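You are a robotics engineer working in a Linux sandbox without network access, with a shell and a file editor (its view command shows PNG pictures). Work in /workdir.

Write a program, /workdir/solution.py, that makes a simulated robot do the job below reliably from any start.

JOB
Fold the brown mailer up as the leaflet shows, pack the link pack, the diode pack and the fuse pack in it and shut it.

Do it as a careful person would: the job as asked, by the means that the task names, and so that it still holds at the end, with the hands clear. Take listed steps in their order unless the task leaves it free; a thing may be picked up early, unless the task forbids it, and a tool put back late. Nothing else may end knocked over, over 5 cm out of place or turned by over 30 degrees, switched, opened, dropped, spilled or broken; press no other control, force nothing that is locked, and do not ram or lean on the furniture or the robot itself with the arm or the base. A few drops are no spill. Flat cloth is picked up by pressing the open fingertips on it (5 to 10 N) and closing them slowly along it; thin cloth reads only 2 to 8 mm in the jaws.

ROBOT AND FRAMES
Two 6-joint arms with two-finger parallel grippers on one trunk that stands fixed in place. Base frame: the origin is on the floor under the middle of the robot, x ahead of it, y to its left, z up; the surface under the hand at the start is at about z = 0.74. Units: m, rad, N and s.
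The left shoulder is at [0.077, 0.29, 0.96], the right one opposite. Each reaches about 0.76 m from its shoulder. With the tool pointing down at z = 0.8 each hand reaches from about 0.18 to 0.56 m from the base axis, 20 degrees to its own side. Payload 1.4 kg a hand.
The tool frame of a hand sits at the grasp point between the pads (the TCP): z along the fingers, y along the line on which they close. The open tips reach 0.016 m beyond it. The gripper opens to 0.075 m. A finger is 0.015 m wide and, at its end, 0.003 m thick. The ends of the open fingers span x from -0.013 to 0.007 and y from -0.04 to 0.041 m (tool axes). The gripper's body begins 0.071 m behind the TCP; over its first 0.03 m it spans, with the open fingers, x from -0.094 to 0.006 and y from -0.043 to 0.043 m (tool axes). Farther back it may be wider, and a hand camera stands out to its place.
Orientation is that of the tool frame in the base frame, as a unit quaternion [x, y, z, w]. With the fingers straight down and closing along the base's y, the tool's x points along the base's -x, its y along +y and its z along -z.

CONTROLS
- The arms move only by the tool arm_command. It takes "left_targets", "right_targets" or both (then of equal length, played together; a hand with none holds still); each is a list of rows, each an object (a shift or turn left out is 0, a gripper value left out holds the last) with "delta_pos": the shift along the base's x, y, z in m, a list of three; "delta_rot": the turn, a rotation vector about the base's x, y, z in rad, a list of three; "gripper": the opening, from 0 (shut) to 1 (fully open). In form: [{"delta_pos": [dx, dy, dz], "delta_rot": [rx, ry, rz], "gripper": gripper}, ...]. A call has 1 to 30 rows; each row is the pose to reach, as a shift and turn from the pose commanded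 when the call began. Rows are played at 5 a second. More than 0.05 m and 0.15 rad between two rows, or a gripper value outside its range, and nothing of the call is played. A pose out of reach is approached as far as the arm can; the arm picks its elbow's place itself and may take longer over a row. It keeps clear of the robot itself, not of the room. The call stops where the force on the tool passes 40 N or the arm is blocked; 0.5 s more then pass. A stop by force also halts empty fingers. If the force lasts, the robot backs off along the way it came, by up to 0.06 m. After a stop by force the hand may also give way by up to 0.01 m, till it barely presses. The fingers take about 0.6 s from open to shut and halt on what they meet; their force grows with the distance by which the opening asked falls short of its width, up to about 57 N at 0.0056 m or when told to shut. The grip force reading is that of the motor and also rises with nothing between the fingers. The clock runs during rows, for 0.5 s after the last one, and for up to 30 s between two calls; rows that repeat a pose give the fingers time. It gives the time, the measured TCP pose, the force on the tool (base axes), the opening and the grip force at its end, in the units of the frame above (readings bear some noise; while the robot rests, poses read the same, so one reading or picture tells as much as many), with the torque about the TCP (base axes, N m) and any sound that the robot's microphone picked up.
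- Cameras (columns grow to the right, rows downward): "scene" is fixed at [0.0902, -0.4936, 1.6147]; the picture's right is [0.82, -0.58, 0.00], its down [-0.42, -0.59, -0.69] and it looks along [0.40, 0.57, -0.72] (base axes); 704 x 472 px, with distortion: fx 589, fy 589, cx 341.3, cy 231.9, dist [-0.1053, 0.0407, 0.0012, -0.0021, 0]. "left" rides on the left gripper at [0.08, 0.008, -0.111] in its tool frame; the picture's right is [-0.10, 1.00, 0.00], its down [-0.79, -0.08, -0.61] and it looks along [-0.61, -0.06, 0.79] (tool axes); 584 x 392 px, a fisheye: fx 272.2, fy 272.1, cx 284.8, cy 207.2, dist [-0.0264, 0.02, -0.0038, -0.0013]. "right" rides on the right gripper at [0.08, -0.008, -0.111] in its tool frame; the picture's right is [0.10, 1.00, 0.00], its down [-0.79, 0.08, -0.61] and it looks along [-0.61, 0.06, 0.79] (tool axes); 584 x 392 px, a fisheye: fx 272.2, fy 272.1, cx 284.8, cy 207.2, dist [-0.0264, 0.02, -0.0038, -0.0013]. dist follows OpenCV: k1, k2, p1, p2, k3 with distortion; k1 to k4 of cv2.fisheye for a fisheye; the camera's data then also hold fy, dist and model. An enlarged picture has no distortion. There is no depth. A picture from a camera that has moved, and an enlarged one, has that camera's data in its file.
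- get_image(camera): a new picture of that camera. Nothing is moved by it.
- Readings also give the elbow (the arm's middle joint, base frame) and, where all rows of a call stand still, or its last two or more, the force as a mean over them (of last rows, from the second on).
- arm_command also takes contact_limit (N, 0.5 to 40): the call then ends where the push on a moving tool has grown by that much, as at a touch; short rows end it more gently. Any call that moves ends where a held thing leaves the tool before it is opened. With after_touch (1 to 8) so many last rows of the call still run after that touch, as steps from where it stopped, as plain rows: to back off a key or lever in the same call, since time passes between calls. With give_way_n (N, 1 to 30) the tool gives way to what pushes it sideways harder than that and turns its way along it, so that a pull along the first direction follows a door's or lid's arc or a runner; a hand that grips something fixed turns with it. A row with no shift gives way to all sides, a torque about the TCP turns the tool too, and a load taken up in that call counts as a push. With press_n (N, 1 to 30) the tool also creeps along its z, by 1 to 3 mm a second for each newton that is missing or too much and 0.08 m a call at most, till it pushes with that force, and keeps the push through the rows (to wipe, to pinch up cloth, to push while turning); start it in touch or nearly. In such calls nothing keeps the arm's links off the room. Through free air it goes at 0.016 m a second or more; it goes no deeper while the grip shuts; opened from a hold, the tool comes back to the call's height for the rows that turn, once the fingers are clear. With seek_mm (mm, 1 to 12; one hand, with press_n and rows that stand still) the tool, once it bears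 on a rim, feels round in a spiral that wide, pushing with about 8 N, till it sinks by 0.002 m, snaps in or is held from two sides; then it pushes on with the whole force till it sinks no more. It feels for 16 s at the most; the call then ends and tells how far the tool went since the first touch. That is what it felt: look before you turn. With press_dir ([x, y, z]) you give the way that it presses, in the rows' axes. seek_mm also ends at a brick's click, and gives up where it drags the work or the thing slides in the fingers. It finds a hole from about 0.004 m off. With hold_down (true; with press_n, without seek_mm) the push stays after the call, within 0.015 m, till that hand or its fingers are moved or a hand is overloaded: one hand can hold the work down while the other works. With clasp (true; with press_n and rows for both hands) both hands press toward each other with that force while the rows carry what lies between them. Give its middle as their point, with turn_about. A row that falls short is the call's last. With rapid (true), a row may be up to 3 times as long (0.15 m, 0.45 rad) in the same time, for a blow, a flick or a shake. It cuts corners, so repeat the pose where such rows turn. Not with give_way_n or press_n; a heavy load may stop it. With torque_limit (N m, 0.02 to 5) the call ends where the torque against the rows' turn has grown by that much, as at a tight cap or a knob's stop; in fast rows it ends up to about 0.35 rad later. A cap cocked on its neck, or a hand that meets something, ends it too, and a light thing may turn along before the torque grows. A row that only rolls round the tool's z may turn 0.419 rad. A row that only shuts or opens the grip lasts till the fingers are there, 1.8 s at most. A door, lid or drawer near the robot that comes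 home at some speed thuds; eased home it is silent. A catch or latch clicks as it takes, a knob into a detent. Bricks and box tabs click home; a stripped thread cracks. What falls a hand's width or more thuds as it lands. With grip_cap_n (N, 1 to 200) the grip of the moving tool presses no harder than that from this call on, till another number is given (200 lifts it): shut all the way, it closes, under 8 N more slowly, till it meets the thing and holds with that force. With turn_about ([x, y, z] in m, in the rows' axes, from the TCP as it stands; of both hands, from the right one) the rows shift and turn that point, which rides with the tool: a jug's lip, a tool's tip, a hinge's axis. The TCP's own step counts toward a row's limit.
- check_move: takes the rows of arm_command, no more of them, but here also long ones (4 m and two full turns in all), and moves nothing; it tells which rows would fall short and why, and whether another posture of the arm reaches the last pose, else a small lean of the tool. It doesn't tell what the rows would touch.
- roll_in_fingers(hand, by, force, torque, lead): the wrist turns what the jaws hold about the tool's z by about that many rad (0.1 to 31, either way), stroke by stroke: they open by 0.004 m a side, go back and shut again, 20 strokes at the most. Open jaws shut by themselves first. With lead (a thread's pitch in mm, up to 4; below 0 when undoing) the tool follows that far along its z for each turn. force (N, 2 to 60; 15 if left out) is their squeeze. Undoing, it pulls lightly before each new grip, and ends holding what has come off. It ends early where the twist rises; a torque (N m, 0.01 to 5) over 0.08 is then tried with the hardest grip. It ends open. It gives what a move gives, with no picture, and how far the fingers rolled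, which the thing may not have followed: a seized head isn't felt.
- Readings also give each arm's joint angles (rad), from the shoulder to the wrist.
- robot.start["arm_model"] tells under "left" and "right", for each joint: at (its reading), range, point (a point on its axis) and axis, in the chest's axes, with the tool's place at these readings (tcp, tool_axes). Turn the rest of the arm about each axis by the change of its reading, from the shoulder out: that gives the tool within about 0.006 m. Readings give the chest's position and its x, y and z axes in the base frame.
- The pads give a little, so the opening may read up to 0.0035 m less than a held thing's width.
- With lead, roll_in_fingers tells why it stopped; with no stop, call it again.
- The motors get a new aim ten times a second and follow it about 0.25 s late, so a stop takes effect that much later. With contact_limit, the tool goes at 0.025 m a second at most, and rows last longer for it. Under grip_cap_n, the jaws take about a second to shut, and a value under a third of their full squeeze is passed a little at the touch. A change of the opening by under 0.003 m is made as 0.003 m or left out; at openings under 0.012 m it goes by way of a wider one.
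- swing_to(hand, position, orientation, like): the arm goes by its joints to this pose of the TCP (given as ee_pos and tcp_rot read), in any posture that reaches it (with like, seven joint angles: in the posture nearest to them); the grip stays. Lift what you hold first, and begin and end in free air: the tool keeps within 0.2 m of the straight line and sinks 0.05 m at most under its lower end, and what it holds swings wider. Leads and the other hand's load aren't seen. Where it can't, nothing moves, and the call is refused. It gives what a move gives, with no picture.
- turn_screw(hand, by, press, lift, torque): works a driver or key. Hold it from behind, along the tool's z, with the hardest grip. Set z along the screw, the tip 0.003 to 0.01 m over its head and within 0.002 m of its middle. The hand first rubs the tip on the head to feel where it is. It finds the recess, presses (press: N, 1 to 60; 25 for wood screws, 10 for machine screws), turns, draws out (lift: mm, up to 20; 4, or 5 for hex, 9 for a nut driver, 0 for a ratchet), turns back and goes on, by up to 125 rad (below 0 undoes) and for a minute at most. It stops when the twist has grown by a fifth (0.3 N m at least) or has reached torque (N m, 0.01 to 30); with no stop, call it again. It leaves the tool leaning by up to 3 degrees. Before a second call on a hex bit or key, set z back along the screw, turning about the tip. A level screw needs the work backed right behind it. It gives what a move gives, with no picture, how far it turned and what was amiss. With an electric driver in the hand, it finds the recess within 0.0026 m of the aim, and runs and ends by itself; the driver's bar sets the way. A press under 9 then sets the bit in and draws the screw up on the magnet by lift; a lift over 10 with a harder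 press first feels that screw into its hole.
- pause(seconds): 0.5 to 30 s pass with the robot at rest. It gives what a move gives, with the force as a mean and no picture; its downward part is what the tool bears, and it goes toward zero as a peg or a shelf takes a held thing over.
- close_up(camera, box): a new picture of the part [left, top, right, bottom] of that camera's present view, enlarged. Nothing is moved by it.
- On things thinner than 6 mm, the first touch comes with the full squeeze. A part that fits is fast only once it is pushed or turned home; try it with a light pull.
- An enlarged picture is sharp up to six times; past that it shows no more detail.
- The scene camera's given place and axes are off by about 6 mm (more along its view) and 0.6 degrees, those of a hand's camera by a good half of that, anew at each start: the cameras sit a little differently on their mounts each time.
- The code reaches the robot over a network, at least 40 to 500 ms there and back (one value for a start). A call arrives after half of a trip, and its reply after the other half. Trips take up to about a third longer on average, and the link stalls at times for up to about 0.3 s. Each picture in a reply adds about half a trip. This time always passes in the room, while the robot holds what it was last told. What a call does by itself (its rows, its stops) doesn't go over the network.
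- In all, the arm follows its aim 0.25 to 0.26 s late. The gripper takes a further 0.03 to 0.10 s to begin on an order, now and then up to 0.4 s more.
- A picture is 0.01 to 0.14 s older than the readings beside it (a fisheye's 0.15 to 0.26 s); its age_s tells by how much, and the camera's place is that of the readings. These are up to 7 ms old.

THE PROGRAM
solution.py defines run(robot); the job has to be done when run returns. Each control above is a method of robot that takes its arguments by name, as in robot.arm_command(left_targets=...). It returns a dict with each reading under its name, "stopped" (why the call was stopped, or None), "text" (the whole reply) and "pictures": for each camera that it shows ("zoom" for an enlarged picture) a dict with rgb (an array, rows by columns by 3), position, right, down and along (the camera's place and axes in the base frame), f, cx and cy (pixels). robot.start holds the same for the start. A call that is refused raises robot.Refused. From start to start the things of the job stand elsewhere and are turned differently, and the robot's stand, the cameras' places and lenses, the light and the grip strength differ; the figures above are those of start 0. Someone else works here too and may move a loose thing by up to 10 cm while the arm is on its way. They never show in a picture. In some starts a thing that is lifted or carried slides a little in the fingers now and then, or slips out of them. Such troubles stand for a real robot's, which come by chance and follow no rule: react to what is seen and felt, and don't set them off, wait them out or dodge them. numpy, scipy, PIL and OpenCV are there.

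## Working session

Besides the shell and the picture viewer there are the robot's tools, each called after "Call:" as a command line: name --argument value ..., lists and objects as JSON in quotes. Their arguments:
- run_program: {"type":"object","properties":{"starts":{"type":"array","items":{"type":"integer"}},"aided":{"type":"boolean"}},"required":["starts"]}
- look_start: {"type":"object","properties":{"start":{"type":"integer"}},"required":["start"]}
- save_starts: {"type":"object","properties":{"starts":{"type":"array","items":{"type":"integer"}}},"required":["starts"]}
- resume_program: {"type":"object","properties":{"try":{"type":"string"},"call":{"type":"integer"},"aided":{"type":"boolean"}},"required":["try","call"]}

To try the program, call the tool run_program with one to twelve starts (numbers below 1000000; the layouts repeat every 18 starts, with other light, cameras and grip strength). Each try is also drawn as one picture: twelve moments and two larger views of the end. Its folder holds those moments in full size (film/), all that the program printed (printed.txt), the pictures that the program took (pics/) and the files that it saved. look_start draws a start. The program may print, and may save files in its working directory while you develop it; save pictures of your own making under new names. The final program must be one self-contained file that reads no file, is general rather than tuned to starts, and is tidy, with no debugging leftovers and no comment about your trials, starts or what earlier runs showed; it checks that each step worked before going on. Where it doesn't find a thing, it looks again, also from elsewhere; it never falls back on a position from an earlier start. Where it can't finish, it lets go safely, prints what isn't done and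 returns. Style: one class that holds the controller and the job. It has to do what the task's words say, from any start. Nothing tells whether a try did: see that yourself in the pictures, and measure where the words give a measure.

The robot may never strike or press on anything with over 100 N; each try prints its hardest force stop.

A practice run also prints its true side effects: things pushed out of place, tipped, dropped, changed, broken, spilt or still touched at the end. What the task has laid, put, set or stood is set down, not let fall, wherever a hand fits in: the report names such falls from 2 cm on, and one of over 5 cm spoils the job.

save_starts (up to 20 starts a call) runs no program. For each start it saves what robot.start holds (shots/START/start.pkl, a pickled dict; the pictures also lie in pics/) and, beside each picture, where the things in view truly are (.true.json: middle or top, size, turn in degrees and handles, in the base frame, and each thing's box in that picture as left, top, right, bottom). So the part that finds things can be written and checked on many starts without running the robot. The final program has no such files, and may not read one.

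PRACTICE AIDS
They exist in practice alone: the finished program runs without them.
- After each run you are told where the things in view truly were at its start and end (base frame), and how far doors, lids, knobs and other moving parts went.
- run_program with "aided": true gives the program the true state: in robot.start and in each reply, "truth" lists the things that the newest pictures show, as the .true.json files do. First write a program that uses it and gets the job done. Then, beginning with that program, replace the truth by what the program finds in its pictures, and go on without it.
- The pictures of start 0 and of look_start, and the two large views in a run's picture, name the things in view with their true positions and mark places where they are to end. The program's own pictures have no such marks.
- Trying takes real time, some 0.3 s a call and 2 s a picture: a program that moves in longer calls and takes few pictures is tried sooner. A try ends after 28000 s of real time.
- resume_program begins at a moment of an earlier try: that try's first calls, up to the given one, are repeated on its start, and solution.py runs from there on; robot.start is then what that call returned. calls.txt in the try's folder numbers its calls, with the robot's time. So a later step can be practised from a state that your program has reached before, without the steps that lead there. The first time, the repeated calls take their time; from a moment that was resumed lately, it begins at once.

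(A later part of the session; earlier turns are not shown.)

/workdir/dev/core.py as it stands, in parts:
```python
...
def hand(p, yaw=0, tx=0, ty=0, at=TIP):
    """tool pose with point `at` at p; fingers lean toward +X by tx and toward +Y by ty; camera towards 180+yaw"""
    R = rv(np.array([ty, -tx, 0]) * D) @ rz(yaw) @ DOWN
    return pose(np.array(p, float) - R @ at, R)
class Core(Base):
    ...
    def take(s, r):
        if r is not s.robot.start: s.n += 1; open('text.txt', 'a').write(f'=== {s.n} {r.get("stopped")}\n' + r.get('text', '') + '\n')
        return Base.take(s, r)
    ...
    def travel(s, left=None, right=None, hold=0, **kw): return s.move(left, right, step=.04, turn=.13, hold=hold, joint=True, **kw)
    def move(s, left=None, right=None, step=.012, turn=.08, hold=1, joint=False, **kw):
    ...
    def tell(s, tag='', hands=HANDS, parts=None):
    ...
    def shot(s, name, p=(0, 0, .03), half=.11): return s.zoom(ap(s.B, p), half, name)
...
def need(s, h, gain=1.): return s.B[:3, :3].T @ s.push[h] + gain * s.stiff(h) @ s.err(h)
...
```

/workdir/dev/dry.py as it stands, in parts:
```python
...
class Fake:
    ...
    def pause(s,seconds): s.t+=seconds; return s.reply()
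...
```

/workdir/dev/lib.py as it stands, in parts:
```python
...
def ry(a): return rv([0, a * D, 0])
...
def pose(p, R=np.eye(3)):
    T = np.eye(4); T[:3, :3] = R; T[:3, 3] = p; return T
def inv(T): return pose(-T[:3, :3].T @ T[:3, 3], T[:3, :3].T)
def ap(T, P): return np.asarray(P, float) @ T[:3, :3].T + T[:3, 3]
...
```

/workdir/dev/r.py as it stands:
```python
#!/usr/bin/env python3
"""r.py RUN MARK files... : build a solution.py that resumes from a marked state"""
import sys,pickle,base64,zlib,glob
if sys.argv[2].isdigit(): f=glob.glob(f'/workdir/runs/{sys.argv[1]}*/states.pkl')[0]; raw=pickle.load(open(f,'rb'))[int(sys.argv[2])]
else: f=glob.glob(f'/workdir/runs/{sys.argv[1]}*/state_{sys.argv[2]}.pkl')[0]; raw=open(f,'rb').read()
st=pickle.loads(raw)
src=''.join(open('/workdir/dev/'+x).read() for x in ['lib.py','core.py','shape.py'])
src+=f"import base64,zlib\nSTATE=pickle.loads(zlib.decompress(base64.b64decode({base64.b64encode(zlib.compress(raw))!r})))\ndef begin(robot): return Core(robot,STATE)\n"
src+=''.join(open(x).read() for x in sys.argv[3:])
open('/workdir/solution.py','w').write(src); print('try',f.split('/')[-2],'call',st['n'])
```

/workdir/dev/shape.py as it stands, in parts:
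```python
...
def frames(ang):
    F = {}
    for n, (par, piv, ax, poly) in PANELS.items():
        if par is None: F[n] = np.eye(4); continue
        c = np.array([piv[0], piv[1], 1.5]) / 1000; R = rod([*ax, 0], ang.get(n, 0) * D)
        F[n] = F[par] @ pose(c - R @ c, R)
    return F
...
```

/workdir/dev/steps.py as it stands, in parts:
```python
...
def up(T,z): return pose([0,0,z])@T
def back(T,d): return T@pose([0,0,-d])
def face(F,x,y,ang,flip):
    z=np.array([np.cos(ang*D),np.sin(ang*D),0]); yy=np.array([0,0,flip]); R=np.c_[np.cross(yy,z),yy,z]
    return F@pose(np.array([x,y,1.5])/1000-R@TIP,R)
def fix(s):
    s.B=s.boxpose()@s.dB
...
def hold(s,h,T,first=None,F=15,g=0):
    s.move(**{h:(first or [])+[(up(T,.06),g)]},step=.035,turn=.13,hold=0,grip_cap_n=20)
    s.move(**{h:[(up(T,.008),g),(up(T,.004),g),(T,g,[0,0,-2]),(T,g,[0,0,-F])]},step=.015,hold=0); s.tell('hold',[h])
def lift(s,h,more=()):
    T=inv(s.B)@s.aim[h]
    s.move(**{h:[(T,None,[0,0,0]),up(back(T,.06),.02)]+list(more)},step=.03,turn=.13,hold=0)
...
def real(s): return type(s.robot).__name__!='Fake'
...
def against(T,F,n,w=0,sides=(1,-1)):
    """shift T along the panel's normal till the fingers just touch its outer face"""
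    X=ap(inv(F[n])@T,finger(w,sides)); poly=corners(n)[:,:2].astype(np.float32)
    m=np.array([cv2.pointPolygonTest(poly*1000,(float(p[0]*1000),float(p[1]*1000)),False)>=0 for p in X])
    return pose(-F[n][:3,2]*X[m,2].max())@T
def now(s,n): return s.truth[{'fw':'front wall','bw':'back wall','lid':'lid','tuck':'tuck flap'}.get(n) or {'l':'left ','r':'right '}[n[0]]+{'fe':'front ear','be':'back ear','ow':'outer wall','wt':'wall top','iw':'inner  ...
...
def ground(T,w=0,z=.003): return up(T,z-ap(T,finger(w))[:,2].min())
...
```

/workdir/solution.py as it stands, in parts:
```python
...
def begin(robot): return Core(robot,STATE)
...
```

```bash
cd /workdir; cat dev/dry.py dev/plan.py dev/e19.py dev/e20.py; cat dev/flat.py dev/cal0.py
```

```text
"""offline helpers: fake robot, clearance, viewer"""
import sys,json,os
exec(open('/workdir/dev/lib.py').read()); exec(open('/workdir/dev/core.py').read()); exec(open('/workdir/dev/shape.py').read())
from scipy.spatial import ConvexHull
def boxpts(x0,x1,y0,y1,z0,z1): return np.array([(x,y,z) for x in(x0,x1) for y in(y0,y1) for z in(z0,z1)])
def cyl(a,b,r):
    a=np.array(a,float);b=np.array(b,float);d=(b-a)/np.linalg.norm(b-a);u=np.cross(d,[.3,.5,.81]);u/=np.linalg.norm(u);v=np.cross(d,u)
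    c=np.array([r*(np.cos(t)*u+np.sin(t)*v) for t in np.arange(10)*np.pi/5]); return np.vstack([a+c,b+c])
def toolparts(g):
    w=.0375*g; out=[]
    for sg in(1,-1):
        lv=[(.016,-.005,.003),(-.01,-.027,.007),(-.035,-.05,.018),(-.052,-.085,.026),(-.066,-.094,.026)]
        for a,b in zip(lv,lv[1:]):
            out.append(np.array([(x,sg*(w+y),z) for z,x0,t in(a,b) for x in(x0,.007) for y in(0,t)]))
    out+=[boxpts(-.094,.007,-.043,.043,-.087,-.066),boxpts(-.091,-.072,-.015,.015,-.107,-.087),cyl([-.044,0,-.087],[-.044,0,-.2],.0285),cyl([-.02,0,-.121],[.08,0,-.121],.005),boxpts(.073,.101,-.016,.016,-.135,-.107)]
    return out
def armparts(h,q,g):
    T,P,A=fk(h,q,True); sg=1 if h=='left' else -1; o=A[4]*sg
    up=rod(A[2],-np.arctan2(.06,.245)*-1)@(P[3]-P[2]); up/=np.linalg.norm(up)
    return [ap(T,p) for p in toolparts(g)]+[cyl(P[4]-.008*o,P[4]+.057*o,.034),cyl(P[3]-.035*A[3],P[3]+.035*A[3],.035),cyl(P[3],P[3]-.25*up,.033),cyl(P[2]-.04*A[2],P[2]+.04*A[2],.04),cyl(P[1],P[2],.035)]
def cloud(parts,step=.008):
    out=[]
    for p in parts:
        for tri in p[ConvexHull(p).simplices]:
            n=int(max(np.linalg.norm(tri-np.roll(tri,1,0),axis=1))/step)+1
            w=np.array([(i,j,n-i-j) for i in range(n+1) for j in range(n+1-i)])/n; out.append(w@tri)
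    out=np.vstack(out); return out[np.unique(np.round(out/(step*.6)).astype(int),axis=0,return_index=True)[1]]
from scipy.spatial import cKDTree
_tc={}
def toolcloud(g,step=.003):
    k=(round(g,2),step)
    if k not in _tc: _tc[k]=cloud(toolparts(g),step)
    return _tc[k]
def armcloud(h,q,g):
    parts=armparts(h,q,g)[-5:]; c=[]
    for p in parts:
        for t in np.linspace(0,1,max(2,int(np.linalg.norm(p[0]-p[10])/.02))): c.append(p[:10]*(1-t)+p[10:]*t)
        c.append([p[:10].mean(0),p[10:].mean(0)])
    return np.vstack([ap(fk(h,q),toolcloud(g,.012))]+c)
def gap(ql,qr,gl=0,gr=0): return cKDTree(armcloud('left',ql,gl)).query(armcloud('right',qr,gr))[0].min()
def paneldist(T,g,ang):
    """distance tool(T in box frame) to each panel surface, mm"""
    C=ap(T,toolcloud(g)); F=frames(ang); out={}
    for n in PANELS:
        X=ap(inv(F[n]),C); poly=corners(n)[:,:2]; e=np.roll(poly,-1,0)-poly; nr=np.c_[e[:,1],-e[:,0]]/np.linalg.norm(e,axis=1)[:,None]
        nr*=np.sign(((poly-poly.mean(0))*nr).sum(1))[:,None]
        d=(X[:,:2]@nr.T-(poly*nr).sum(1)).max(1); dz=np.abs(X[:,2]-.0015)-.0015
        out[n]=1000*(np.hypot(np.maximum(d,0),np.maximum(dz,0))+np.minimum(np.maximum(d,dz),0)).min()
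    return out
_pn={}
for n in PANELS:
    poly=corners(n)[:,:2]; e=np.roll(poly,-1,0)-poly; nr=np.c_[e[:,1],-e[:,0]]/np.linalg.norm(e,axis=1)[:,None]
    nr*=np.sign(((poly-poly.mean(0))*nr).sum(1))[:,None]; _pn[n]=(nr,(poly*nr).sum(1))
def pdist(C,F,n):
    X=ap(inv(F[n]),C); nr,c=_pn[n]; d=(X[:,:2]@nr.T-c).max(1); dz=np.abs(X[:,2]-.0015)-.0015
    return 1000*(np.hypot(np.maximum(d,0),np.maximum(dz,0))+np.minimum(np.maximum(d,dz),0))
def render(B,ang,arms,views=((180,25),(-90,15),(180,89)),size=420,half=.2,ctr=(0,0,.08),label=''):
    solids=[]
    F=frames(ang)
    for n in PANELS: solids.append((ap(F[n],np.vstack([corners(n,0),corners(n,3)])),(200,150,90)))
    for h,(q,g) in arms.items():
        for p in armparts(h,q,g)[:-2]: solids.append((ap(inv(B),p),(90,110,200) if h=='left' else (200,90,90)))
    ims=[]
    for az,el in views:
        d=-np.array([np.cos(el*D)*np.cos(az*D),np.cos(el*D)*np.sin(az*D),np.sin(el*D)]); r=np.cross(d,[0,0,1]);r/=np.linalg.norm(r);dn=np.cross(d,r)
        im=np.full((size,size,3),235,np.uint8); zb=np.full((size,size),9.); k=size/2/half
        for p,col in solids:
            H=ConvexHull(p); X=(p-ctr)@np.c_[r,dn,d]; uv=X[:,:2]*k+size/2
            for sim,eq in zip(H.simplices,H.equations):
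                c=eq[:3]@d
                if c>-1e-3: continue
                t=uv[sim]; x0,y0=np.clip(np.floor(t.min(0)).astype(int),0,size); x1,y1=np.clip(np.ceil(t.max(0)).astype(int)+1,0,size)
                if x1<=x0 or y1<=y0: continue
                m=np.zeros((y1-y0,x1-x0),np.uint8); cv2.fillConvexPoly(m,np.round((t-[x0,y0])*16).astype(np.int32),1,shift=4)
                yy,xx=np.mgrid[y0:y1,x0:x1]; z=np.clip(X[sim[0],2]-((xx-t[0,0])*(eq[:3]@r)+(yy-t[0,1])*(eq[:3]@dn))/k/c,X[sim,2].min(),X[sim,2].max())
                w=(m>0)&(z<zb[y0:y1,x0:x1]); zb[y0:y1,x0:x1][w]=z[w]; im[y0:y1,x0:x1][w]=np.array(col)*(.7+.3*(eq[:3]@[-.5,.3,.81]))
        e=(np.abs(cv2.Laplacian(zb,cv2.CV_64F))>.004); im[e]=im[e]//2
        cv2.putText(im,label,(4,14),0,.45,(0,0,0)); ims.append(im)
    return np.hstack(ims)
class Refused(Exception): pass
class Fake:
    Refused=Refused
    def __init__(s,n,truth=None):
        s.start=pickle.load(open(f'/workdir/shots/{n}/start.pkl','rb')); T={}
        for c in['scene','left','right']:
            for t in json.load(open(f'/workdir/shots/{n}/pics/000_{c}.true.json'))['things']: T[t['name']]=t
        s.truth=list(T.values()); s.start['truth']=s.truth; s.q={h:np.delete(s.start[h+'_joint angles'],2) for h in HANDS}; s.c={h:fk(h,s.q[h]) for h in HANDS}; s.qc=dict(s.q); s.g={h:1 for h in HANDS}; s.t=0; s.warned=-9
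    def reply(s):
        r=dict(stopped=None,text='',t=round(s.t,1),truth=s.truth,pictures={})
        for h in HANDS:
            T=fk(h,s.q[h]); r.update({h+'_ee_pos':T[:3,3].tolist(),h+'_tcp_rot':Rot.from_matrix(T[:3,:3]).as_quat().tolist(),h+'_joint angles':np.insert(s.q[h],2,0).tolist(),h+'_grip_width':s.g[h]*.075,h+'_contact_force':[0,0,0],h+'_wrist_torque':[0,0,0],h+'_finger_force':0})
        return r
    def goto(s,h,T):
        s.qc[h],e=ik(h,T,s.qc[h]); s.q[h]=np.clip(s.q[h],s.qc[h]+BIAS-DEAD,s.qc[h]+BIAS+DEAD)
        if e>-.02: print('  !! unreachable',h,s.qc[h])
        c=np.vstack(armparts(h,s.qc[h],s.g[h])[:-2]); d=np.maximum(c[:,0]-.16,c[:,2]-.87).min()
        if d<.005 and s.t-s.warned>2: s.warned=s.t; print(f'  !! deck {h} {d*1000:.0f} t={s.t:.1f}')
    def check(s):
        g=gap(s.q['left'],s.q['right'],s.g['left'],s.g['right'])
        if g<.02: print(f'  !! arm gap {g*1000:.0f} t={s.t:.1f}')
    def watch(s,c,aims):
        N=len(next(iter(aims.values()))); worst=(9,0)
        for i in sorted({*range(N-1,-1,-3)}):
            a={h:aims[h][i] if h in aims else (c.qa[h],c.grip[h]) for h in HANDS}; worst=min(worst,(gap(a['left'][0],a['right'][0],a['left'][1],a['right'][1]),i))
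            for h in aims:
                z=np.vstack(armparts(h,*a[h])[4:-2])[8*4:,2].min()-.74
                if a[h][0][2]>2.7: print(f'  !! elbow {h} {a[h][0][2]:.2f} call {c.n+1} row {i}')
                if z<.012: print(f'  !! table {h} {z*1000:.0f} call {c.n+1} row {i}')
        ang=getattr(c,'ang',None)
        if ang is not None:
            F=frames(ang)
            for h in HANDS:
                q,g=aims[h][-1] if h in aims else (c.qa[h],c.grip[h]); T=fk(h,q); L=toolcloud(g,.006); P=armparts(h,q,g)[-5:-2]
                C=ap(inv(c.B),np.vstack([ap(T,L[L[:,2]<-.016]),cloud(P,.012)])); d={n:pdist(C,F,n).min() for n in PANELS if n not in getattr(c,'held',())}
                d={n:round(v) for n,v in d.items() if v<6}
                if d: print(f'  .. near {h} call {c.n+1}',d)
        if worst[0]<.033: print(f'  !! aimed gap {worst[0]*1000:.0f} call {c.n+1} row {worst[1]}/{N}')
    def swing_to(s,hand,position,orientation,like=None):
        s.c[hand]=pose(position,Rot.from_quat(orientation).as_matrix()); s.qc[hand]=np.delete(like,2); s.goto(hand,s.c[hand]); s.t+=2; s.check(); return s.reply()
    def arm_command(s,left_targets=None,right_targets=None,**kw):
        rows={h:x for h,x in zip(HANDS,(left_targets,right_targets)) if x}; c0=dict(s.c); N=len(next(iter(rows.values())))
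        for i in range(N):
            for h in rows:
                r=rows[h][i]; T=pose(c0[h][:3,3]+r['delta_pos'],rv(r['delta_rot'])@c0[h][:3,:3])
                assert np.linalg.norm(T[:3,3]-s.c[h][:3,3])<=.05 and np.linalg.norm(log(T[:3,:3]@s.c[h][:3,:3].T))<=.15
                s.c[h]=T; s.goto(h,T); s.g[h]=r.get('gripper',s.g[h])
            s.t+=.2
            if i%4==3 or i==N-1: s.check()
        s.t+=.8; return s.reply()
    def pause(s,seconds): s.t+=seconds; return s.reply()
    def get_image(s,camera): r=s.reply(); r['pictures']={camera:s.start['pictures'][camera]}; return r
    def close_up(s,camera,box): r=s.reply(); r['pictures']={'zoom':s.start['pictures'][camera]}; return r
if __name__=='__main__':
    os.makedirs('/tmp/dry',exist_ok=True); os.chdir('/tmp/dry')
    ns={}; exec(open('/workdir/solution.py').read(),ns); f=Fake(int(sys.argv[1]))
    if len(sys.argv)<3: ns['Core'].tell=lambda *a,**k:None
    st=ns.get('STATE')
    if st: f.q={h:np.delete(st['r'][h+'_joint angles'],2) for h in HANDS}; f.qc=dict(st['qc']); f.c=dict(st['cmd']); f.g=dict(st['grip']); f.truth=list(st['truth'].values()); f.start=dict(f.reply(),pictures=f.start['pictures'])
    ns['run'](f); print('dry ok, t=',round(f.t))
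src=open('/workdir/dev/dry.py').read(); exec(src[:src.index("if __name__")])
import itertools
_pn={}
for n in PANELS:
    poly=corners(n)[:,:2]; e=np.roll(poly,-1,0)-poly; nr=np.c_[e[:,1],-e[:,0]]/np.linalg.norm(e,axis=1)[:,None]
    nr*=np.sign(((poly-poly.mean(0))*nr).sum(1))[:,None]; _pn[n]=(nr,(poly*nr).sum(1))
def pdist(C,F,n):
    X=ap(inv(F[n]),C); nr,c=_pn[n]; d=(X[:,:2]@nr.T-c).max(1); dz=np.abs(X[:,2]-.0015)-.0015
    return 1000*(np.hypot(np.maximum(d,0),np.maximum(dz,0))+np.minimum(np.maximum(d,dz),0))
def BOX(x,y,yaw=0): return pose([x,y,.74],rz(yaw))
def reach(h,T,B,g=0):
    """joint margin (rad), deck margin (mm), arm-to-table (mm), q"""
    q,e=ik(h,B@T); m=min(-e,2.75-q[2]+.1); c=np.vstack(armparts(h,q,g)[:-2])
    return m,1000*np.maximum(c[:,0]-.165,c[:,2]-.875).min(),1000*(c[-68:,2].min()-.74),q
def clear(T,g,ang,skip=(),near=.03,step=.006):
    """(distance to panels, name), table height of non-tip parts"""
    L=toolcloud(g,step); C=ap(T,L); F=frames(ang); far=L[:,2]<.016-near; best=(999,'')
    for n in PANELS:
        d=pdist(C[far] if n in skip else C,F,n).min(); best=min(best,(round(d),n))
    return best,1000*C[L[:,2]<-.04,2].min()
def face(F,x,y,ang,flip):
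    """grip on a panel at flat point x,y (mm), fingers pointing along flat direction ang (deg); tip at that point"""
    z=np.array([np.cos(ang*D),np.sin(ang*D),0]); yy=np.array([0,0,flip]); R=np.c_[np.cross(yy,z),yy,z]
    return F@pose(np.array([x,y,1.5])/1000-R@TIP,R)
def worst(h,Ts,Bs,g=0):
    r=np.array([reach(h,T,BOX(*B),g)[:3] for T in Ts for B in Bs]); return r.min(0)
def summary(h,Ts,Bs,g=0):
    out=[]
    for B in Bs:
        r=np.array([reach(h,T,BOX(*B),g)[:3] for T in Ts]); out.append(f"{r[:,0].min():5.2f}"+('d%d'%r[:,1].min() if r[:,1].min()<8 else '')+('t%d'%r[:,2].min() if r[:,2].min()<25 else ''))
    return ' '.join(f'{o:9s}' for o in out)
def score(h,Ts,Bs,g=0):
    r=worst(h,Ts,Bs,g); return min(r[0],(r[1]-0)/100,(r[2]-15)/100)
def pinch(P,axis,rho,yaw,tx,ty,w,side):
    T=hand(P,yaw,tx,ty,at=np.array([.001,side*w/2,.016])); R=rod(axis,rho*D); return pose(P-R@P,R)@T
def through(T,g,ang,names,side=-1,near=.012,m=.006,step=.006):
    """clearance (mm) of the tool from the outer (side=-1) face of panels; negative = pokes through"""
    L=toolcloud(g,step); C=ap(T,L[L[:,2]<.016-near]); F=frames(ang); best=(99,'')
    for n in names:
        X=ap(inv(F[n]),C); nr,c=_pn[n]; d=(X[:,:2]@nr.T-c).max(1)<m
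        if d.any(): best=min(best,(round(1000*((side*(X[d,2]-.0015)).min()-.0015)),n))
    return best
exec(open('/workdir/dev/steps.py').read())
def armclear(h,T,B,g,ang,skip=('floor',),near=.02):
    q,e=ik(h,B@T); L=toolcloud(g,.004); C=np.vstack([ap(T,L[L[:,2]<.016-near]),ap(inv(B),cloud(armparts(h,q,g)[-5:-2],.008))]); F=frames(ang)
    return min((round(pdist(C,F,n).min()),n) for n in PANELS if n not in skip)
def armgap(TL,TR,B,gl=0,gr=0): return round(1000*gap(ik('left',B@TL)[0],ik('right',B@TR)[0],gl,gr))
def real(s): return type(s.robot).__name__!='Fake'
def frontwall(s,a0=17):
    w=.045; at=np.array([.001,w/2,.016]); g=w/.075; h='right'
    def P(a,d=0):
        tx=np.interp(a,[17,65,110],[20,20,0]); F=frames({'fw':a})['fw']
        T=hand(ap(F,[-.1215,-.062,0]),90,tx,32,at)@pose([0,0,.016]) if a<90-tx else hand(ap(F,[-.1065,-.055,0]),90,tx,32,at)
        return pose([-d,0,0])@T
    f=lambda a:ry(a)@[0,0,1.4+.021*a]+(ry(70)@[0,0,1.5] if a<60 else 0)
    H=hand([.040,.045,.003],-90,0,-36)
    s.travel(right=(up(P(a0,.014),.06),g),left=(up(H,.06),.3)); hold(s,'left',H,F=25,g=.3)
    s.move(right=(P(a0,.014),g),hold=0); s.tell('at',[h])
    s.move(right=[(P(a),g,f(a)) for a in(a0,30,45,60,75,90,105,120)],step=.007,hold=0); s.tell('p120',[h]); cur=120
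    for a in (137,150,150):
        F=ry(a-cur)@s.need(h)+ry(a)@[0,0,.08*(a-cur)]; F*=min(1,12/np.linalg.norm(F))
        s.move(right=(P(a),g,F),step=.006); s.tell(f'p{a}',[h]); cur=a
    s.move(right=[(P(a),g,f(a)*k) for a,k in((135,.6),(120,.4),(100,.1),(75,0))]+[(up(back(P(75),.04),.01),g)],step=.015,hold=0); s.tell('free',[h])
def tilt(t):
    c=np.array([-.0565,0,0]); R=ry(t); return pose(c-R@c+[0,0,.345*np.sin(t*D)],R)
def FW(t,lean=0): return pose([-.0565,0,.345*np.sin(t*D)],ry(.7*t-lean))@hand([0,.06,.046],-90,0,-30)
def wing(a,b,g): return face(frames({'bw':a,'lid':b,'rlw':g})['rlw'],175,-112,106,1)
def main(robot):
    s=begin(robot); s.dB=pose([-.001,0,0]); fix(s)
    frontwall(s)
    if s.truth['front wall']['now']<70 and real(s): return
    s.travel(right=(hand([.06,-.2,.16],45,0,35),.8)); lift(s,'left',[(up(FW(0),.05),.6),(FW(0),.6)])
    s.move(left=(FW(0),0),hold=3,grip_cap_n=200); s.tell('grip',['left'])
    y=s.B[1,3]; s.move(left=FW(5),step=.015,hold=0); s.B=pose([.30,y+.03,.74],rz(-16))
    s.move(left=[FW(15),FW(26)],step=.015); s.tell('lifted',['left'])
    W=wing(-5,0,20); p=ap(tilt(26),[.175,-.112,.0015]); W=pose(p+[0,.004,-.032]-min([ap(W,[.001,k*.035,.016]) for k in(1,-1)],key=lambda v:v[2]))@W
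    s.travel(right=[(up(back(W,.07),.02),.93),(back(W,.06),.93)]); s.move(right=W); s.tell('round',['right'])
    s.move(right=(W,0),hold=4,grip_cap_n=200); s.tell('grip',['right'])
    if s.r['right_grip_width']<.0005 and real(s): return
    s.B=pose([.34,y+.012,.74],rz(-6)); s.move(left=FW(10),right=wing(20,0,22),step=.015,hold=0)
    s.B=pose([.38,y,.74])
    for a,ab,g,f,G,lean in[(45,45,22,1.4,3,0),(65,65,20,1.8,4,0),(90,85,15,2.5,4,5),(120,95,5,3.8,4,12),(137,100,0,4.4,4,15),(148,102,-3,5,4,15)]:
        F=ry(-a)@[-G,0,f]
        s.move(left=(FW(0,lean),0,[-F[0],0,-5,0,0,-F[0]*.16]),right=(wing(a,ab-a,g),0,F),step=.012); s.tell(f'a{a}')
    s.move(right=(wing(148,-46,-3),0,s.need('right')),hold=2); s.tell('more',['right']); s.shot('over',(0,-.03,.05),.2)
    s.move(left=[(FW(0,8),0,[0,0,-4]),(FW(0,2),0,[0,0,-1])],right=[(wing(120,-30,0),0,[0,0,-3]),(wing(87,-16,3),0,[0,0,-1])]); s.tell('back',['right'])
    T=wing(87,-16,3); s.move(right=[(T,.5,[0,0,0])]*3+[(back(T,.06),.5)],step=.02)
    s.move(left=[(FW(0,2),.5,[0,0,0])]*3+[(up(FW(0,2),.06),.5)],step=.02); s.tell('free',['right']); s.shot('end',(0,-.03,.05),.2)
def real(s): return type(s.robot).__name__!='Fake'
def frontwall(s,a0=17):
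    w=.045; at=np.array([.001,w/2,.016]); g=w/.075; h='right'
    def P(a,d=0):
        tx=np.interp(a,[17,65,110],[20,20,0]); F=frames({'fw':a})['fw']
        T=hand(ap(F,[-.1215,-.062,0]),90,tx,32,at)@pose([0,0,np.interp(a,[17,30],[.012,.016])]) if a<90-tx else hand(ap(F,[-.1065,-.055,0]),90,tx,32,at)
        return pose([-d,0,0])@T
    f=lambda a:ry(a)@[0,0,1.4+.021*a]+(ry(70)@[0,0,1.5] if a<60 else 0)
    H=hand([.040,.045,.003],-90,0,-36)
    s.travel(right=(up(P(a0,.014),.06),g),left=(up(H,.06),.3)); hold(s,'left',H,F=25,g=.3)
    s.move(right=soft(P(a0,.014),g),step=.02,hold=0); s.tell('at',[h])
    s.move(right=[(P(a),g,f(a)) for a in(a0,30,45,60,75,90,105,120)],step=.007,hold=0); s.tell('p120',[h]); cur=120
    def rest(a):
        s.move(right=[(P(b),g,f(b)*k) for b,k in((a-15,.6),(a-30,.4),(a-50,.1),(a-75,0))],step=.015,hold=2); s.tell('rest',[h])
    rest(120); s.move(right=[(P(a),g,f(a)) for a in(75,90,105,120)],step=.007,hold=0); s.tell('again',[h]); s.take(s.robot.pause(seconds=8)); s.tell('held',[h]); rest(120)
    s.move(right=[(P(a),g,f(a)) for a in(75,90,105,120)],step=.007,hold=0)
    for a in (137,150,150):
        F=ry(a-cur)@s.need(h)+ry(a)@[0,0,.08*(a-cur)]; F*=min(1,12/np.linalg.norm(F))
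        s.move(right=(P(a),g,F),step=.006); cur=a
    s.tell('p150',[h]); rest(150); s.move(right=[(P(a),g,f(a)) for a in(90,105,120,135)]+[(P(150),g,F)],step=.007); s.tell('again',[h]); s.take(s.robot.pause(seconds=8)); s.tell('held',[h]); rest(150)
    s.move(right=[(up(back(P(75),.04),.01),g)],step=.015,hold=0)
def tilt(t):
    c=np.array([-.0565,0,0]); R=ry(t); return pose(c-R@c+[0,0,.345*np.sin(t*D)],R)
def FW(t,lean=0): return pose([-.0565,0,.345*np.sin(t*D)],ry(.7*t-lean))@hand([0,.06,.046],-90,0,-30)
def wing(a,b,g): return face(frames({'bw':a,'lid':b,'rlw':g})['rlw'],175,-112,106,1)
def main(robot):
    s=begin(robot); s.dB=pose([-.001,0,0]); fix(s)
    frontwall(s)
    if s.truth['front wall']['now']<70 and real(s): return
    s.travel(right=(hand([.06,-.2,.16],45,0,35),.8)); lift(s,'left',[(up(FW(0),.05),.6),(FW(0),.6)])
    s.move(left=(FW(0),0),hold=3,grip_cap_n=200); s.tell('grip',['left'])
    y=s.B[1,3]; s.move(left=FW(5),step=.015,hold=0); s.B=pose([.30,y+.03,.74],rz(-16))
    s.move(left=[FW(15),FW(26)],step=.015); s.tell('lifted',['left'])
    W=wing(-5,0,20); p=ap(tilt(26),[.175,-.112,.0015]); W=pose(p+[0,.004,-.032]-min([ap(W,[.001,k*.035,.016]) for k in(1,-1)],key=lambda v:v[2]))@W
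    s.travel(right=[(up(back(W,.07),.02),.93),(back(W,.06),.93)]); s.move(right=W); s.tell('round',['right'])
    s.move(right=(W,0),hold=4,grip_cap_n=200); s.tell('grip',['right'])
    if s.r['right_grip_width']<.0005 and real(s): return
    s.B=pose([.34,y+.012,.74],rz(-6)); s.move(left=FW(10),right=wing(20,0,22),step=.015,hold=0)
    s.B=pose([.38,y,.74])
    s.move(left=FW(0),right=wing(42,0,22),step=.015); s.tell('down')
    H=hand([-.012,-.02,.003],-90,8,-33)
    s.move(left=[(FW(0),.3)]*3+[(up(FW(0),.045),.3),(up(H,.085),0)],step=.025,hold=0); hold(s,'left',H,F=25)
    push=lambda a,f,g=1:ry(-a)@[-g,0,f]
    for a,ab,g,f in[(65,65,20,1.8),(90,80,15,2.6),(110,85,10,3.4),(125,88,5,4.2)]:
        s.move(right=(wing(a,ab-a,g),0,push(a,f)),step=.012); s.tell(f'a{a}',['right'])
    s.move(right=(wing(125,-37,5),0,[-.5,0,-7])); s.tell('V',['right'])
    lift(s,'left',[hand([-.08,.2,.16],-60,15,-25)]); s.tell('alone',['right'])
    for a,ab,g,V in[(137,105,-3,6),(148,118,-12,6)]:
        s.move(right=(wing(a,ab-a,g),0,[0,0,-V]),step=.008); s.tell(f'a{a}',['right'])
    s.move(right=(wing(148,-30,-12),0,[0,0,-10]),hold=2); s.tell('more',['right']); s.shot('over',(0,-.03,.05),.2)
    s.move(right=[(wing(120,-20,0),0,[0,0,-5]),(wing(95,-14,3),0,[0,0,-2])]); s.tell('back',['right'])
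    T=wing(95,-14,3); s.move(right=[(T,.5,[0,0,0])]*3+[(back(T,.06),.5)],step=.02); s.tell('free',['right']); s.shot('end',(0,-.03,.05),.2)
import sys,glob; sys.path.insert(0,'/workdir/dev')
from lib import *
from rect import load
from scipy.ndimage import map_coordinates
half=[(-121.5,0),(-121.5,100),(-119,100),(-117.5,126),(-103,152.5),(-64,152.5),(-59.5,148),(-57.5,150),(-57.5,168.3),(-54,168.3),(-54,175),(-51,237.5),(51,237.5),(54,175),(54,168.3),(57.5,168.3),(57.5,150),(59.5,148),(64,152.5),(103,152.5),(117.5,126),(119,100),(121.5,100),(122,92),(123,92),(124,100),(130,115),(145,131),(168,147),(204,147),(223,92),(230.5,92),(230.5,87.5),(268.5,87.5),(278.5,84.8),(285.8,77.5),(288.5,67.5),(288.5,0)]
OUT=np.array(half+[(x,-y) for x,y in half[::-1][1:-1]])/1000
def samples(poly,step=.006):
    P=[];N=[]
    for a,b in zip(poly,np.roll(poly,-1,0)):
        L=np.linalg.norm(b-a)
        if L<.012: continue
        n=max(1,int((L-.006)/step)); d=(b-a)/L
        for t in (np.arange(n)+.5)/n*(L-.006)+.003:
            P.append(a+d*t);N.append([-d[1],d[0]])
    return np.array(P),np.array(N)
SP,SN=samples(OUT); k=~((SP[:,0]<-.12)&(np.abs(SP[:,1])<.014)); SP=np.c_[SP[k],np.full(k.sum(),.003)];SN=np.c_[SN[k],np.zeros(k.sum())]
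def perturb(C,x): return C@pose(x[:3],rv(x[3:]))
def fit(p,B,C0,dbg=None):
    im=cv2.GaussianBlur(p['rgb'].astype(np.float32),(0,0),.7)
    lum=im.mean(2); br=(im[...,0]-im[...,2])
    lb=cv2.GaussianBlur(lum,(0,0),4); 
    dark=cv2.dilate((cv2.morphologyEx((lum<.42*np.percentile(lum,75)).astype(np.uint8),cv2.MORPH_OPEN,np.ones((4,4)))),np.ones((7,7)))
    sc=np.percentile(br,90)
    C=C0.copy(); W=ap(B,SP); W2=ap(B,SP+.001*SN)
    for rng in [36,30,24,16,10,6,4,3,3]:
        uv=project(p,W,C); tang=project(p,ap(B,SP+.001*np.cross([0,0,1],SN)),C)-uv; n=np.c_[tang[:,1],-tang[:,0]]; n/=np.linalg.norm(n,axis=1,keepdims=True)
        n*=np.sign(((project(p,W2,C)-uv)*n).sum(1))[:,None]
        t=np.arange(-rng-2,rng+2.01,.5); Q=uv[:,None]+t[None,:,None]*n[:,None]
        v=map_coordinates(br,[Q[...,1],Q[...,0]],order=1,cval=np.nan); dk=map_coordinates(dark,[Q[...,1],Q[...,0]],order=0,cval=1)
        g=v[:,:-4]-v[:,4:]; g[(dk[:,:-4]>0)|(dk[:,4:]>0)]=0; g=np.nan_to_num(g); tt=t[2:-2]
        j=np.argmax(g*np.exp(-.5*(tt/rng)**2),1); i=np.arange(len(j)); ok=(g[i,j]>.18*sc)&(j>0)&(j<len(tt)-1)
        j=np.clip(j,1,len(tt)-2); a,b,c=g[i,j-1],g[i,j],g[i,j+1]; d=tt[j]+.25*np.clip((a-c)/np.minimum(a-2*b+c,-1e-6),-2,2)
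        tgt=uv+d[:,None]*n
        for it in range(4):
            u0=project(p,W,C); r=((tgt-u0)*n).sum(1); J=np.stack([((project(p,W,perturb(C,1e-5*e))-u0)*n).sum(1)/1e-5 for e in np.eye(6)],1)
            w=ok/(1+(r/(rng/5))**2); pr=np.r_[[1/.01**2]*3,[1/.08**2]*3]*(rng/2)**2
            X=inv(C0)@C; x0=np.r_[X[:3,3],log(X[:3,:3])]
            H=J.T@(w[:,None]*J)+np.diag(pr); C=perturb(C,np.linalg.solve(H,J.T@(w*r)-pr*x0))
    good=ok&(np.abs(r)<1.5)
    if dbg is not None:
        o=p['rgb'].copy()
        for u,gd in zip(project(p,W,C),good): cv2.circle(o,(int(round(u[0])),int(round(u[1]))),1,(0,255,0) if gd else (255,0,0),-1)
        Image.fromarray(o).save(dbg)
    return C,dict(n=good.sum(),rms=r[good].std(),idx=np.where(good)[0],tgt=tgt[good],nrm=n[good],cov=np.linalg.inv(H))
if __name__=='__main__':
  for run in sys.argv[1:]:
    res=[]
    for f in sorted(glob.glob(f'runs/{run}/[lr][ei]*[0-9].pkl')):
        p=load(f); m=[t for t in p['truth'] if t['name']=='brown mailer'][0]; B=pose([*m['centre'][:2],.74],rz(m['yaw']+90)); h='left' if 'left' in f else 'right'
        C0=campose(p); C,info=fit(p,B,C0,'/tmp/'+f.split('/')[-1][:-4]+'.png')
        T=pose(p['read'][h+'_ee_pos'],Rot.from_quat(p['read'][h+'_tcp_rot']).as_matrix()); Tt=C@inv(C0)@T
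        print(f[-11:-4],info['n'],round(info['rms'],2),'tcp',np.round(1000*(Tt-T)[:3,3],1),'rot',np.round(log(C[:3,:3]@C0[:3,:3].T)/D,1))
        res.append(dict(h=h,p={k:v for k,v in p.items() if k!='rgb'},B=B,C=C,C0=C0,T=T,**info))
    pickle.dump(res,open(f'runs/{run}/fits.pkl','wb'))
import sys; exec(open('/workdir/dev/lib.py').read()); exec(open('/workdir/dev/core.py').read())
from scipy.optimize import least_squares
for run in sys.argv[1:]:
    R=pickle.load(open(f'runs/{run}/fits.pkl','rb'))
    for r in R:
        h=r['h']; r['q']=np.delete(r['p']['read'][h+'_joint angles'],2); r['qc'],_=ik(h,r['p']['cmd'][h],r['q']); r['M']=inv(r['T'])@r['C0']
        r['q1']=r['q']+FLEX*grav(*fk(h,r['q'],True))-LASH*np.tanh((r['qc']-r['q'])/.004)
        r['W']=np.linalg.cholesky(np.linalg.inv(r['cov']*1+np.diag([.0004**2]*3+[.0015**2]*3))).T
    def err(x):
        o=[]
        for r in R:
            y=x[:12] if r['h']=='left' else x[12:24]
            X=inv(r['C'])@r['B']@inv(pose([x[24],x[25],0],rv([0,0,x[26]])))@inv(r['B'])@fk(r['h'],r['q1']+y[:6])@r['M']@pose(y[6:9],rv(y[9:12])); o.append(r['W']@np.r_[X[:3,3],log(X[:3,:3])])
        return np.concatenate(o)
    sig=np.r_[[.05]*6,[.004]*3,[.007]*3,[.05]*6,[.004]*3,[.007]*3,[.0005,.0005,.006]]
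    sol=least_squares(lambda x:np.r_[err(x),x/sig],np.zeros(27),x_scale=sig,loss='soft_l1',f_scale=2); x=sol.x
    print(run,sol.cost); print(np.round(x[:12],4).tolist()); print(np.round(x[12:24],4).tolist()); print(x[24:])
```

View /workdir/start0/pics/000_scene.png

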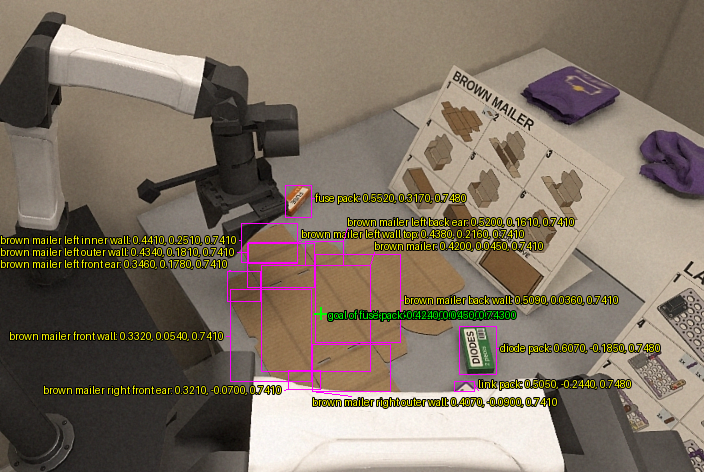

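```bash
cd /workdir; for r in 030 031 034; do echo == $r; cut -c1-230 runs/${r}_start0/printed.txt | tail -24; done
```

```text
== 030
#15 hold l tip=[30.1 48. -3.9] e=[-9.9 3. -6.9] F=[0.5 -0.7 -22.5] w=21.8,0.1 box=[1 0],0,t0 fw=17
STOPPED stopped in row 6 (right hand): the force on the tool passed its limit at 40 N (the readings are from after the stop); the commanded pose is now the measured one
#16 STOP l tip=[35.4 43.9 5. ] e=[0. 0. 0.] F=[0. 0. 0.] w=21.8,0.1 r tip=[-112.1 -61. 13.9] e=[0. 0. 0.] F=[0. 0. 0.] w=43.8,0.1 box=[1 0],0,t0 fw=17
== 031
#20 held r tip=[-14.8 -55.2 42.1] e=[-4.5 -0.2 -3.5] F=[2.2 -0.8 0.7] w=44.2,1.4 box=[2 0],0,t0 fw=120
#21 rest r tip=[-79.3 -58.3 38. ] e=[-2.2 -2.5 -3. ] F=[0.1 0.1 0.7] w=43.8,0.2 box=[2 0],0,t0 fw=70
#25 p150 r tip=[1.8 -55. 29.8] e=[-6.8 -0. 2. ] F=[7. 1.3 -8.1] w=44.5,3.9 box=[2 0],0,t0 lfe=-18 fw=144 rfe=-18
#26 rest r tip=[-49.6 -56.5 57.2] e=[-0.5 0.2 2. ] F=[0.4 0.5 -0.6] w=43.8,0.2 box=[2 0],0,t0 lfe=-6 fw=81 rfe=-6
#27 again r tip=[4.8 -56.1 30.6] e=[-3.8 -1.1 2.8] F=[6.8 1.9 -8.9] w=44.5,3.2 box=[2 0],0,t0 lfe=-21 fw=145 rfe=-21
#28 held r tip=[6.5 -55.5 28.8] e=[-2. -0.5 1. ] F=[6.5 1.7 -8.5] w=44.5,3.1 box=[2 0],0,t0 lfe=-31 fw=148 rfe=-31
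#29 rest r tip=[-49.3 -56.7 56.7] e=[-0.2 -0. 1.6] F=[0.6 0.7 -1.1] w=43.8,0.1 box=[2 0],0,t0 lfe=-14 fw=88 rfe=-14
#33 grip l tip=[-60.7 63. 42.5] e=[-4.2 3. -3.5] F=[-0. 0. 0.1] w=2.6,56.8 box=[-2 0],0,t0 lfe=-14 fw=90 rfe=-14
#35 lifted l tip=[-41. 60.7 190.5] e=[1.1 0.7 -4.4] F=[0.4 0.5 3.5] w=2.6,56.7 box=[1 -3],0,t27 lfe=-14 fw=80 rfe=-14 bw=1
#37 round r tip=[155.1 -95.4 53.5] e=[0. 0.6 1.7] F=[0. 0. -0.2] w=69.8,0.1 box=[0 -3],0,t28 lfe=-14 fw=80 bw=1 lid=2
#38 grip r tip=[151.6 -95.6 50.1] e=[-3.5 0.4 -1.7] F=[0.1 0.1 -0.1] w=2.2,57.1 box=[-5 -3],1,t35 lfe=-14 fw=74 bw=9 lid=18 rlw=21
#40 down l tip=[-67.5 57.5 43.3] e=[-11. -2.5 -2.7] F=[1.6 -0.7 -4.2] w=2.6,56.0 r tip=[137.5 -106. 94.6] e=[-2. 4.6 8.3] F=[0.5 0.2 -2.4] w=2.2,57.1 box=[-14 -8],-2,t15 lfe=-14 fw=107 low=3 bw=8 lid=16 rlw=19
#43 hold l tip=[-15.4 -19.5 -2.8] e=[-3.4 0.5 -5.8] F=[0.2 0.1 -23.4] w=0.0,43.9 box=[-4 -16],1,t0 lfe=-14 fw=88 low=1 rfe=-14 bw=40 lid=4 rlw=24
#44 a65 r tip=[103.2 -108.8 111.1] e=[2.9 2. -0.7] F=[-0.8 -0.5 -0.2] w=2.2,57.1 box=[-4 -16],1,t0 lfe=-14 fw=88 low=1 rfe=-14 bw=62 lid=6 rlw=21
#45 a90 r tip=[66.8 -109.8 122.6] e=[6.2 1.5 2.5] F=[-3.5 -1.9 0.8] w=2.2,57.4 box=[-4 -16],1,t0 lfe=-14 fw=88 low=1 rfe=-14 bw=82 lid=1 rlw=16
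#46 a110 r tip=[49.2 -110. 122.9] e=[13.8 1.7 6.7] F=[-5.1 -2.9 -0.5] w=2.2,57.3 box=[-4 -16],1,t0 lfe=-14 fw=88 low=1 rfe=-14 bw=90 rlw=12 tf=-2
#47 a125 r tip=[44.9 -109.9 121.2] e=[25.8 2. 13. ] F=[-8.1 -5.1 -2.8] w=2.2,56.9 box=[-4 -16],1,t0 lfe=-14 fw=88 low=1 rfe=-14 bw=90 lid=5 rlw=9 tf=-14
#48 V r tip=[46.4 -111.3 120.1] e=[27.3 0.6 11.8] F=[-5.7 -3.5 -6.1] w=2.2,57.0 box=[-4 -17],1,t0 lfe=-14 fw=88 low=1 rfe=-14 bw=88 lid=7 rlw=8 tf=-14
#49 alone r tip=[43.1 -112.4 120.8] e=[24. -0.5 12.6] F=[-5. -3.2 -6.6] w=2.2,56.8 box=[2 -14],-3,t1 lfe=-14 fw=87 rfe=-14 bw=89 row=1 lid=8 rlw=3 tf=-1
#50 a137 r tip=[14.3 -112.1 117.7] e=[18.3 -0.1 20. ] F=[-1.5 1.1 -5.8] w=2.2,56.9 box=[-11 -20],4,t0 fw=87 rfe=-14 bw=102 row=1 lid=10 rlw=1 tf=-1
#51 a148 r tip=[-8. -109.9 106.6] e=[12.2 1.6 21.6] F=[0. 2.2 -9. ] w=2.2,56.6 box=[-11 -16],6,t0 fw=87 rfe=-14 bw=115 row=1 lid=8 rlw=-7 tf=-1
#52 more r tip=[-14.9 -110.5 102.5] e=[5.2 1. 17.5] F=[1.1 2.3 -12.1] w=2.2,56.6 box=[-12 -16],6,t0 fw=87 rfe=-14 bw=122 row=1 lid=1 rlw=-7 tf=-1
#54 back r tip=[60.8 -111.8 120.3] e=[2.7 0.2 1. ] F=[-1.5 -1.1 -0.6] w=2.2,57.0 box=[-16 -17],1,t1 lfe=-14 rfe=-14 bw=77 row=1 lid=5 rlw=4 tf=-1
#55 free r tip=[60.8 -172.6 132.5] e=[3.1 -3. -3.6] F=[-0.1 0. 0.9] w=37.1,0.0 box=[-23 -19],-4,t0 lfe=-14 rfe=-14 bw=64 lid=5 rlw=2 tf=-1
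== 034
#59 hold l tip=[-9.5 189.4 -2. ] e=[-9.5 1.4 -5. ] F=[-0.4 0.1 -27.3] w=51.8,0.1 box=[1 0],0,t0 lfe=-14 lwt=-1 liw=1 rlw=2
#60 at r tip=[93.1 -68.8 34.9] e=[-3.4 -0.3 -0.5] F=[1.4 1.2 0.4] w=0.0,41.8 box=[1 0],0,t0 lfe=-14 lwt=-1 liw=1 bw=61 lid=5 rlw=2
#61 p90 r tip=[57.8 -56.1 54.2] e=[-6.1 -1.4 1.4] F=[-0.8 1.7 -1.1] w=0.0,42.3 box=[1 0],0,t0 lfe=-14 lwt=-1 liw=1 bw=93 lid=5 rlw=2
#62 p120 r tip=[30.6 -32.4 47. ] e=[-6.6 -2.1 -0.8] F=[-1. 2.3 -2.7] w=0.0,41.7 box=[1 0],0,t0 lfe=-14 fw=87 lwt=-1 liw=1 bw=123 lid=6 rlw=2
#63 p137 r tip=[19.8 -32.8 38.8] e=[-5.2 -2.1 0.5] F=[-2.2 0.5 -3. ] w=0.0,41.7 box=[1 0],0,t0 lfe=-14 fw=87 lwt=-1 liw=1 lbe=-1 bw=135 lid=6 rbe=-1 rlw=2
#64 p150 r tip=[19.1 -32.6 35.5] e=[1.2 -1.5 6.4] F=[-2.5 1.8 -6.1] w=0.0,42.0 box=[1 0],0,t0 lfe=-14 fw=87 lwt=-1 liw=1 lbe=-3 bw=138 lid=6 rbe=-3 rlw=2
#65 p150 r tip=[17.8 -33.1 33.7] e=[-0.2 -2. 4.6] F=[-3.4 1.1 -6.5] w=0.0,42.6 box=[1 0],0,t0 lfe=-14 fw=87 lwt=-1 liw=1 lbe=-6 bw=139 lid=6 rbe=-6 rlw=2
#66 held r tip=[16.8 -33.3 32.4] e=[-1.1 -2.2 3.3] F=[-3.2 0.5 -5.6] w=0.0,42.1 box=[0 0],0,t0 lfe=-14 fw=87 lwt=-1 liw=1 lbe=-11 bw=141 lid=6 rbe=-11 rlw=2
#68 free r tip=[78.6 -183. 76.1] e=[1.9 -1. -1.8] F=[-0.7 -0.4 0.1] w=0.0,41.9 box=[0 0],0,t0 lfe=-14 lwt=-1 liw=1 lbe=-1 rbe=-1 rlw=2
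#72 hold l tip=[-12.6 72.2 3.3] e=[-8.6 0.2 0.3] F=[3.8 -3.1 -19.9] w=0.0,22.9 box=[2 -1],0,t0 lfe=-14 fw=87 lwt=-1 liw=1 lbe=-1 bw=82 rbe=-1 rlw=2
#76 ear r tip=[52.1 -60.1 23.1] e=[5.2 3.5 4.3] F=[-0.6 -0.9 1.4] w=0.0,42.2 box=[2 0],0,t0 lfe=-14 fw=87 lwt=-1 lbe=-1 bw=69 lid=5 rbe=172 rlw=59
#77 rest r tip=[29.3 -164.6 93.6] e=[8. 1. 6.1] F=[-1.9 -1.5 1.8] w=0.0,42.1 box=[2 0],0,t0 lfe=-14 fw=87 lwt=-1 lbe=-1 bw=64 rbe=98 rlw=44
#81 ear r tip=[-53.5 -63.9 20.8] e=[-5.8 -0.1 1.1] F=[-0.4 0.7 -1.9] w=0.0,42.5 box=[2 0],0,t0 lfe=-14 fw=76 lwt=-1 liw=1 rfe=171 lbe=-1 bw=64 rbe=98
#82 rest r tip=[-16.3 -166.9 91.6] e=[5.1 -0.9 4.1] F=[-0.8 -0.7 1.1] w=0.0,41.9 box=[2 0],0,t0 lfe=-14 fw=76 lwt=-1 rfe=97 lbe=-1 bw=64 rbe=98
```

```bash
cd /workdir; cat >> dev/steps.py <<'EOF'
def wing(a,b,g): return face(frames({'bw':a,'lid':b,'rlw':g})['rlw'],175,-112,106,1)
def backbend(s):
    h='right'; H=hand([0,.188,.003],-90,0,-36)
    s.travel(left=(up(H,.07),.7)); fix(s); hold(s,'left',H,F=24,g=.7); s.held=('rlw',)
    along=lambda t:-ry(-t)@[1,0,0]
    def to(a,t,g,F): s.ang=dict(fw=88,bw=a,lid=t-a,rlw=g); s.move(right=(wing(a,t-a,g),0,F),step=.008); s.tell(f'a{a}',[h])
    to(82,60,15,ry(-82)@[-3,0,3.2]); to(100,62,12,ry(-100)@[-4,0,4.2]); to(120,72,8,6.5*along(72)); cur=72
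    for a,t,g,x in((135,83,4,1),(149,95,0,4),(149,95,0,0)):
        F=s.need(h); F=along(t)*min(20,F@along(cur)+x)+np.clip((F@ry(-cur)@Z),-2,2)*ry(-t)@Z; to(a,t,g,F); cur=t
    s.take(s.robot.pause(seconds=8)); s.tell('held',[h]); s.shot('over',(0,0,.05),.2)
    s.move(right=[(wing(120,-45,3),0,3*along(75)),(wing(88,-27,6),0,0*Z)],step=.012); s.tell('back',[h])
    T=wing(88,-27,6); s.move(right=[(T,.4)]*3+[(back(T,.06),.4)],step=.02); s.held=(); s.tell('free',[h])
def earpose(h,wall,t):
    k=1 if h=='left' else -1; n=h[0]+wall[0]+'e'; I=lambda *v:np.interp(t,[0,45,100,140],v); F=frames({wall:88,n:t})
    p=ap(F[n],[(.0565+.014)*(1 if wall=='bw' else -1),k*.138,0])
    if wall=='fw': T=hand(p,-k*I(90,85,60,45),I(14,12,5,0),-k*I(30,40,45,45))
    else: T=hand(p,0,I(0,10,22,28),-k*I(45,47,45,42))
    return against(T,F,n),F[n][:3,2]
def floorhold(s,h,F=14):
    k=1 if h=='left' else -1; H=ground(hand([-.002,k*.05,.003],-k*90,6,-k*22))
    s.travel(**{h:(up(H,.11),0)}); s.move(**{h:up(H,.05)},step=.03,hold=0)
    s.move(**{h:[(up(H,.009),0),(up(H,.004),0),(H,0,[0,0,-2]),(H,0,[0,0,-F])]},step=.015,hold=0,grip_cap_n=20); s.tell('hold',[h])
def unhold(s,h,more=()):
    T=inv(s.B)@s.aim[h]; s.move(**{h:[(T,None,[0,0,0]),up(T,.09)]+list(more)},step=.03,turn=.13,hold=0)
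def ear(s,h,wall,top=140,first=()):
    P=lambda t:earpose(h,wall,t)[0]; f=lambda t:earpose(h,wall,t)[1]*(.4+.007*t); k=1 if h=='left' else -1; n=h[0]+wall[0]+'e'
    S=P(-32); S=[up(S,.075),S] if wall=='fw' else [pose([-.02,k*.05,.04])@S,pose([0,k*.04,.01])@S,S]
    s.travel(**{h:list(first)+[(S[0],0)]}); s.move(**{h:S[1:]},step=.025,hold=0); s.held=(n,)
    if not real(s):
        for t in np.linspace(-10,top,7): s.ang[n]=t; s.move(**{h:(P(t),0,f(t))})
    s.move(**{h:[(P(t),0,f(t)) for t in np.linspace(-10,top,10)]},step=.008,turn=.12,hold=10); s.tell('ear',[h]); s.ang[n]=80
    s.move(**{h:[(P(t),0,f(t)*u) for t,u in((120,.4),(95,0),(70,0))]+[pose([0,k*.05,.07])@P(70)]},step=.02,turn=.14,hold=0); s.tell('rest',[h]); s.held=()
EOF
cat > dev/e24.py <<'EOF'
def main(robot):
    s=begin(robot); s.ang=dict(fw=88,bw=62,rlw=20); s.held=('rlw','floor')
    lift(s,'left'); backbend(s)
    if real(s) and now(s,'bw')<78: return
    lift(s,'left'); fix(s); s.ang=dict(fw=88,bw=88,lid=-27); floorhold(s,'left')
    ear(s,'right','bw'); ear(s,'right','fw'); s.shot('ears',(0,0,.05),.2)
    unhold(s,'left',[hand([-.02,.2,.12],-45,10,-35)]); fix(s); floorhold(s,'right')
    ear(s,'left','bw'); ear(s,'left','fw'); s.shot('ears2',(0,0,.05),.2)
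EOF
python3 dev/r.py 031 44 dev/steps.py dev/e24.py && python3 dev/dry.py 0
```

```text
try 031_start0 call 44
  .. near right call 69 {'rlw': 2}
  .. near right call 70 {'rlw': 2}
  .. near right call 71 {'rlw': -1}
  .. near right call 72 {'rlw': -1}
  .. near right call 82 {'rbe': 6}
  .. near right call 83 {'rlw': 6}
  .. near right call 84 {'rlw': 6}
  .. near left call 98 {'llw': 2}
  .. near left call 99 {'llw': 2}
  .. near left call 100 {'llw': -1}
  .. near left call 101 {'llw': -1}
  !! elbow left 2.78 call 105 row 3
  !! elbow left 2.73 call 106 row 1
  .. near left call 111 {'lbe': 6}
  .. near left call 112 {'llw': 6}
  !! elbow left 2.73 call 113 row 9
  .. near left call 113 {'llw': 6}
dry ok, t= 157
```

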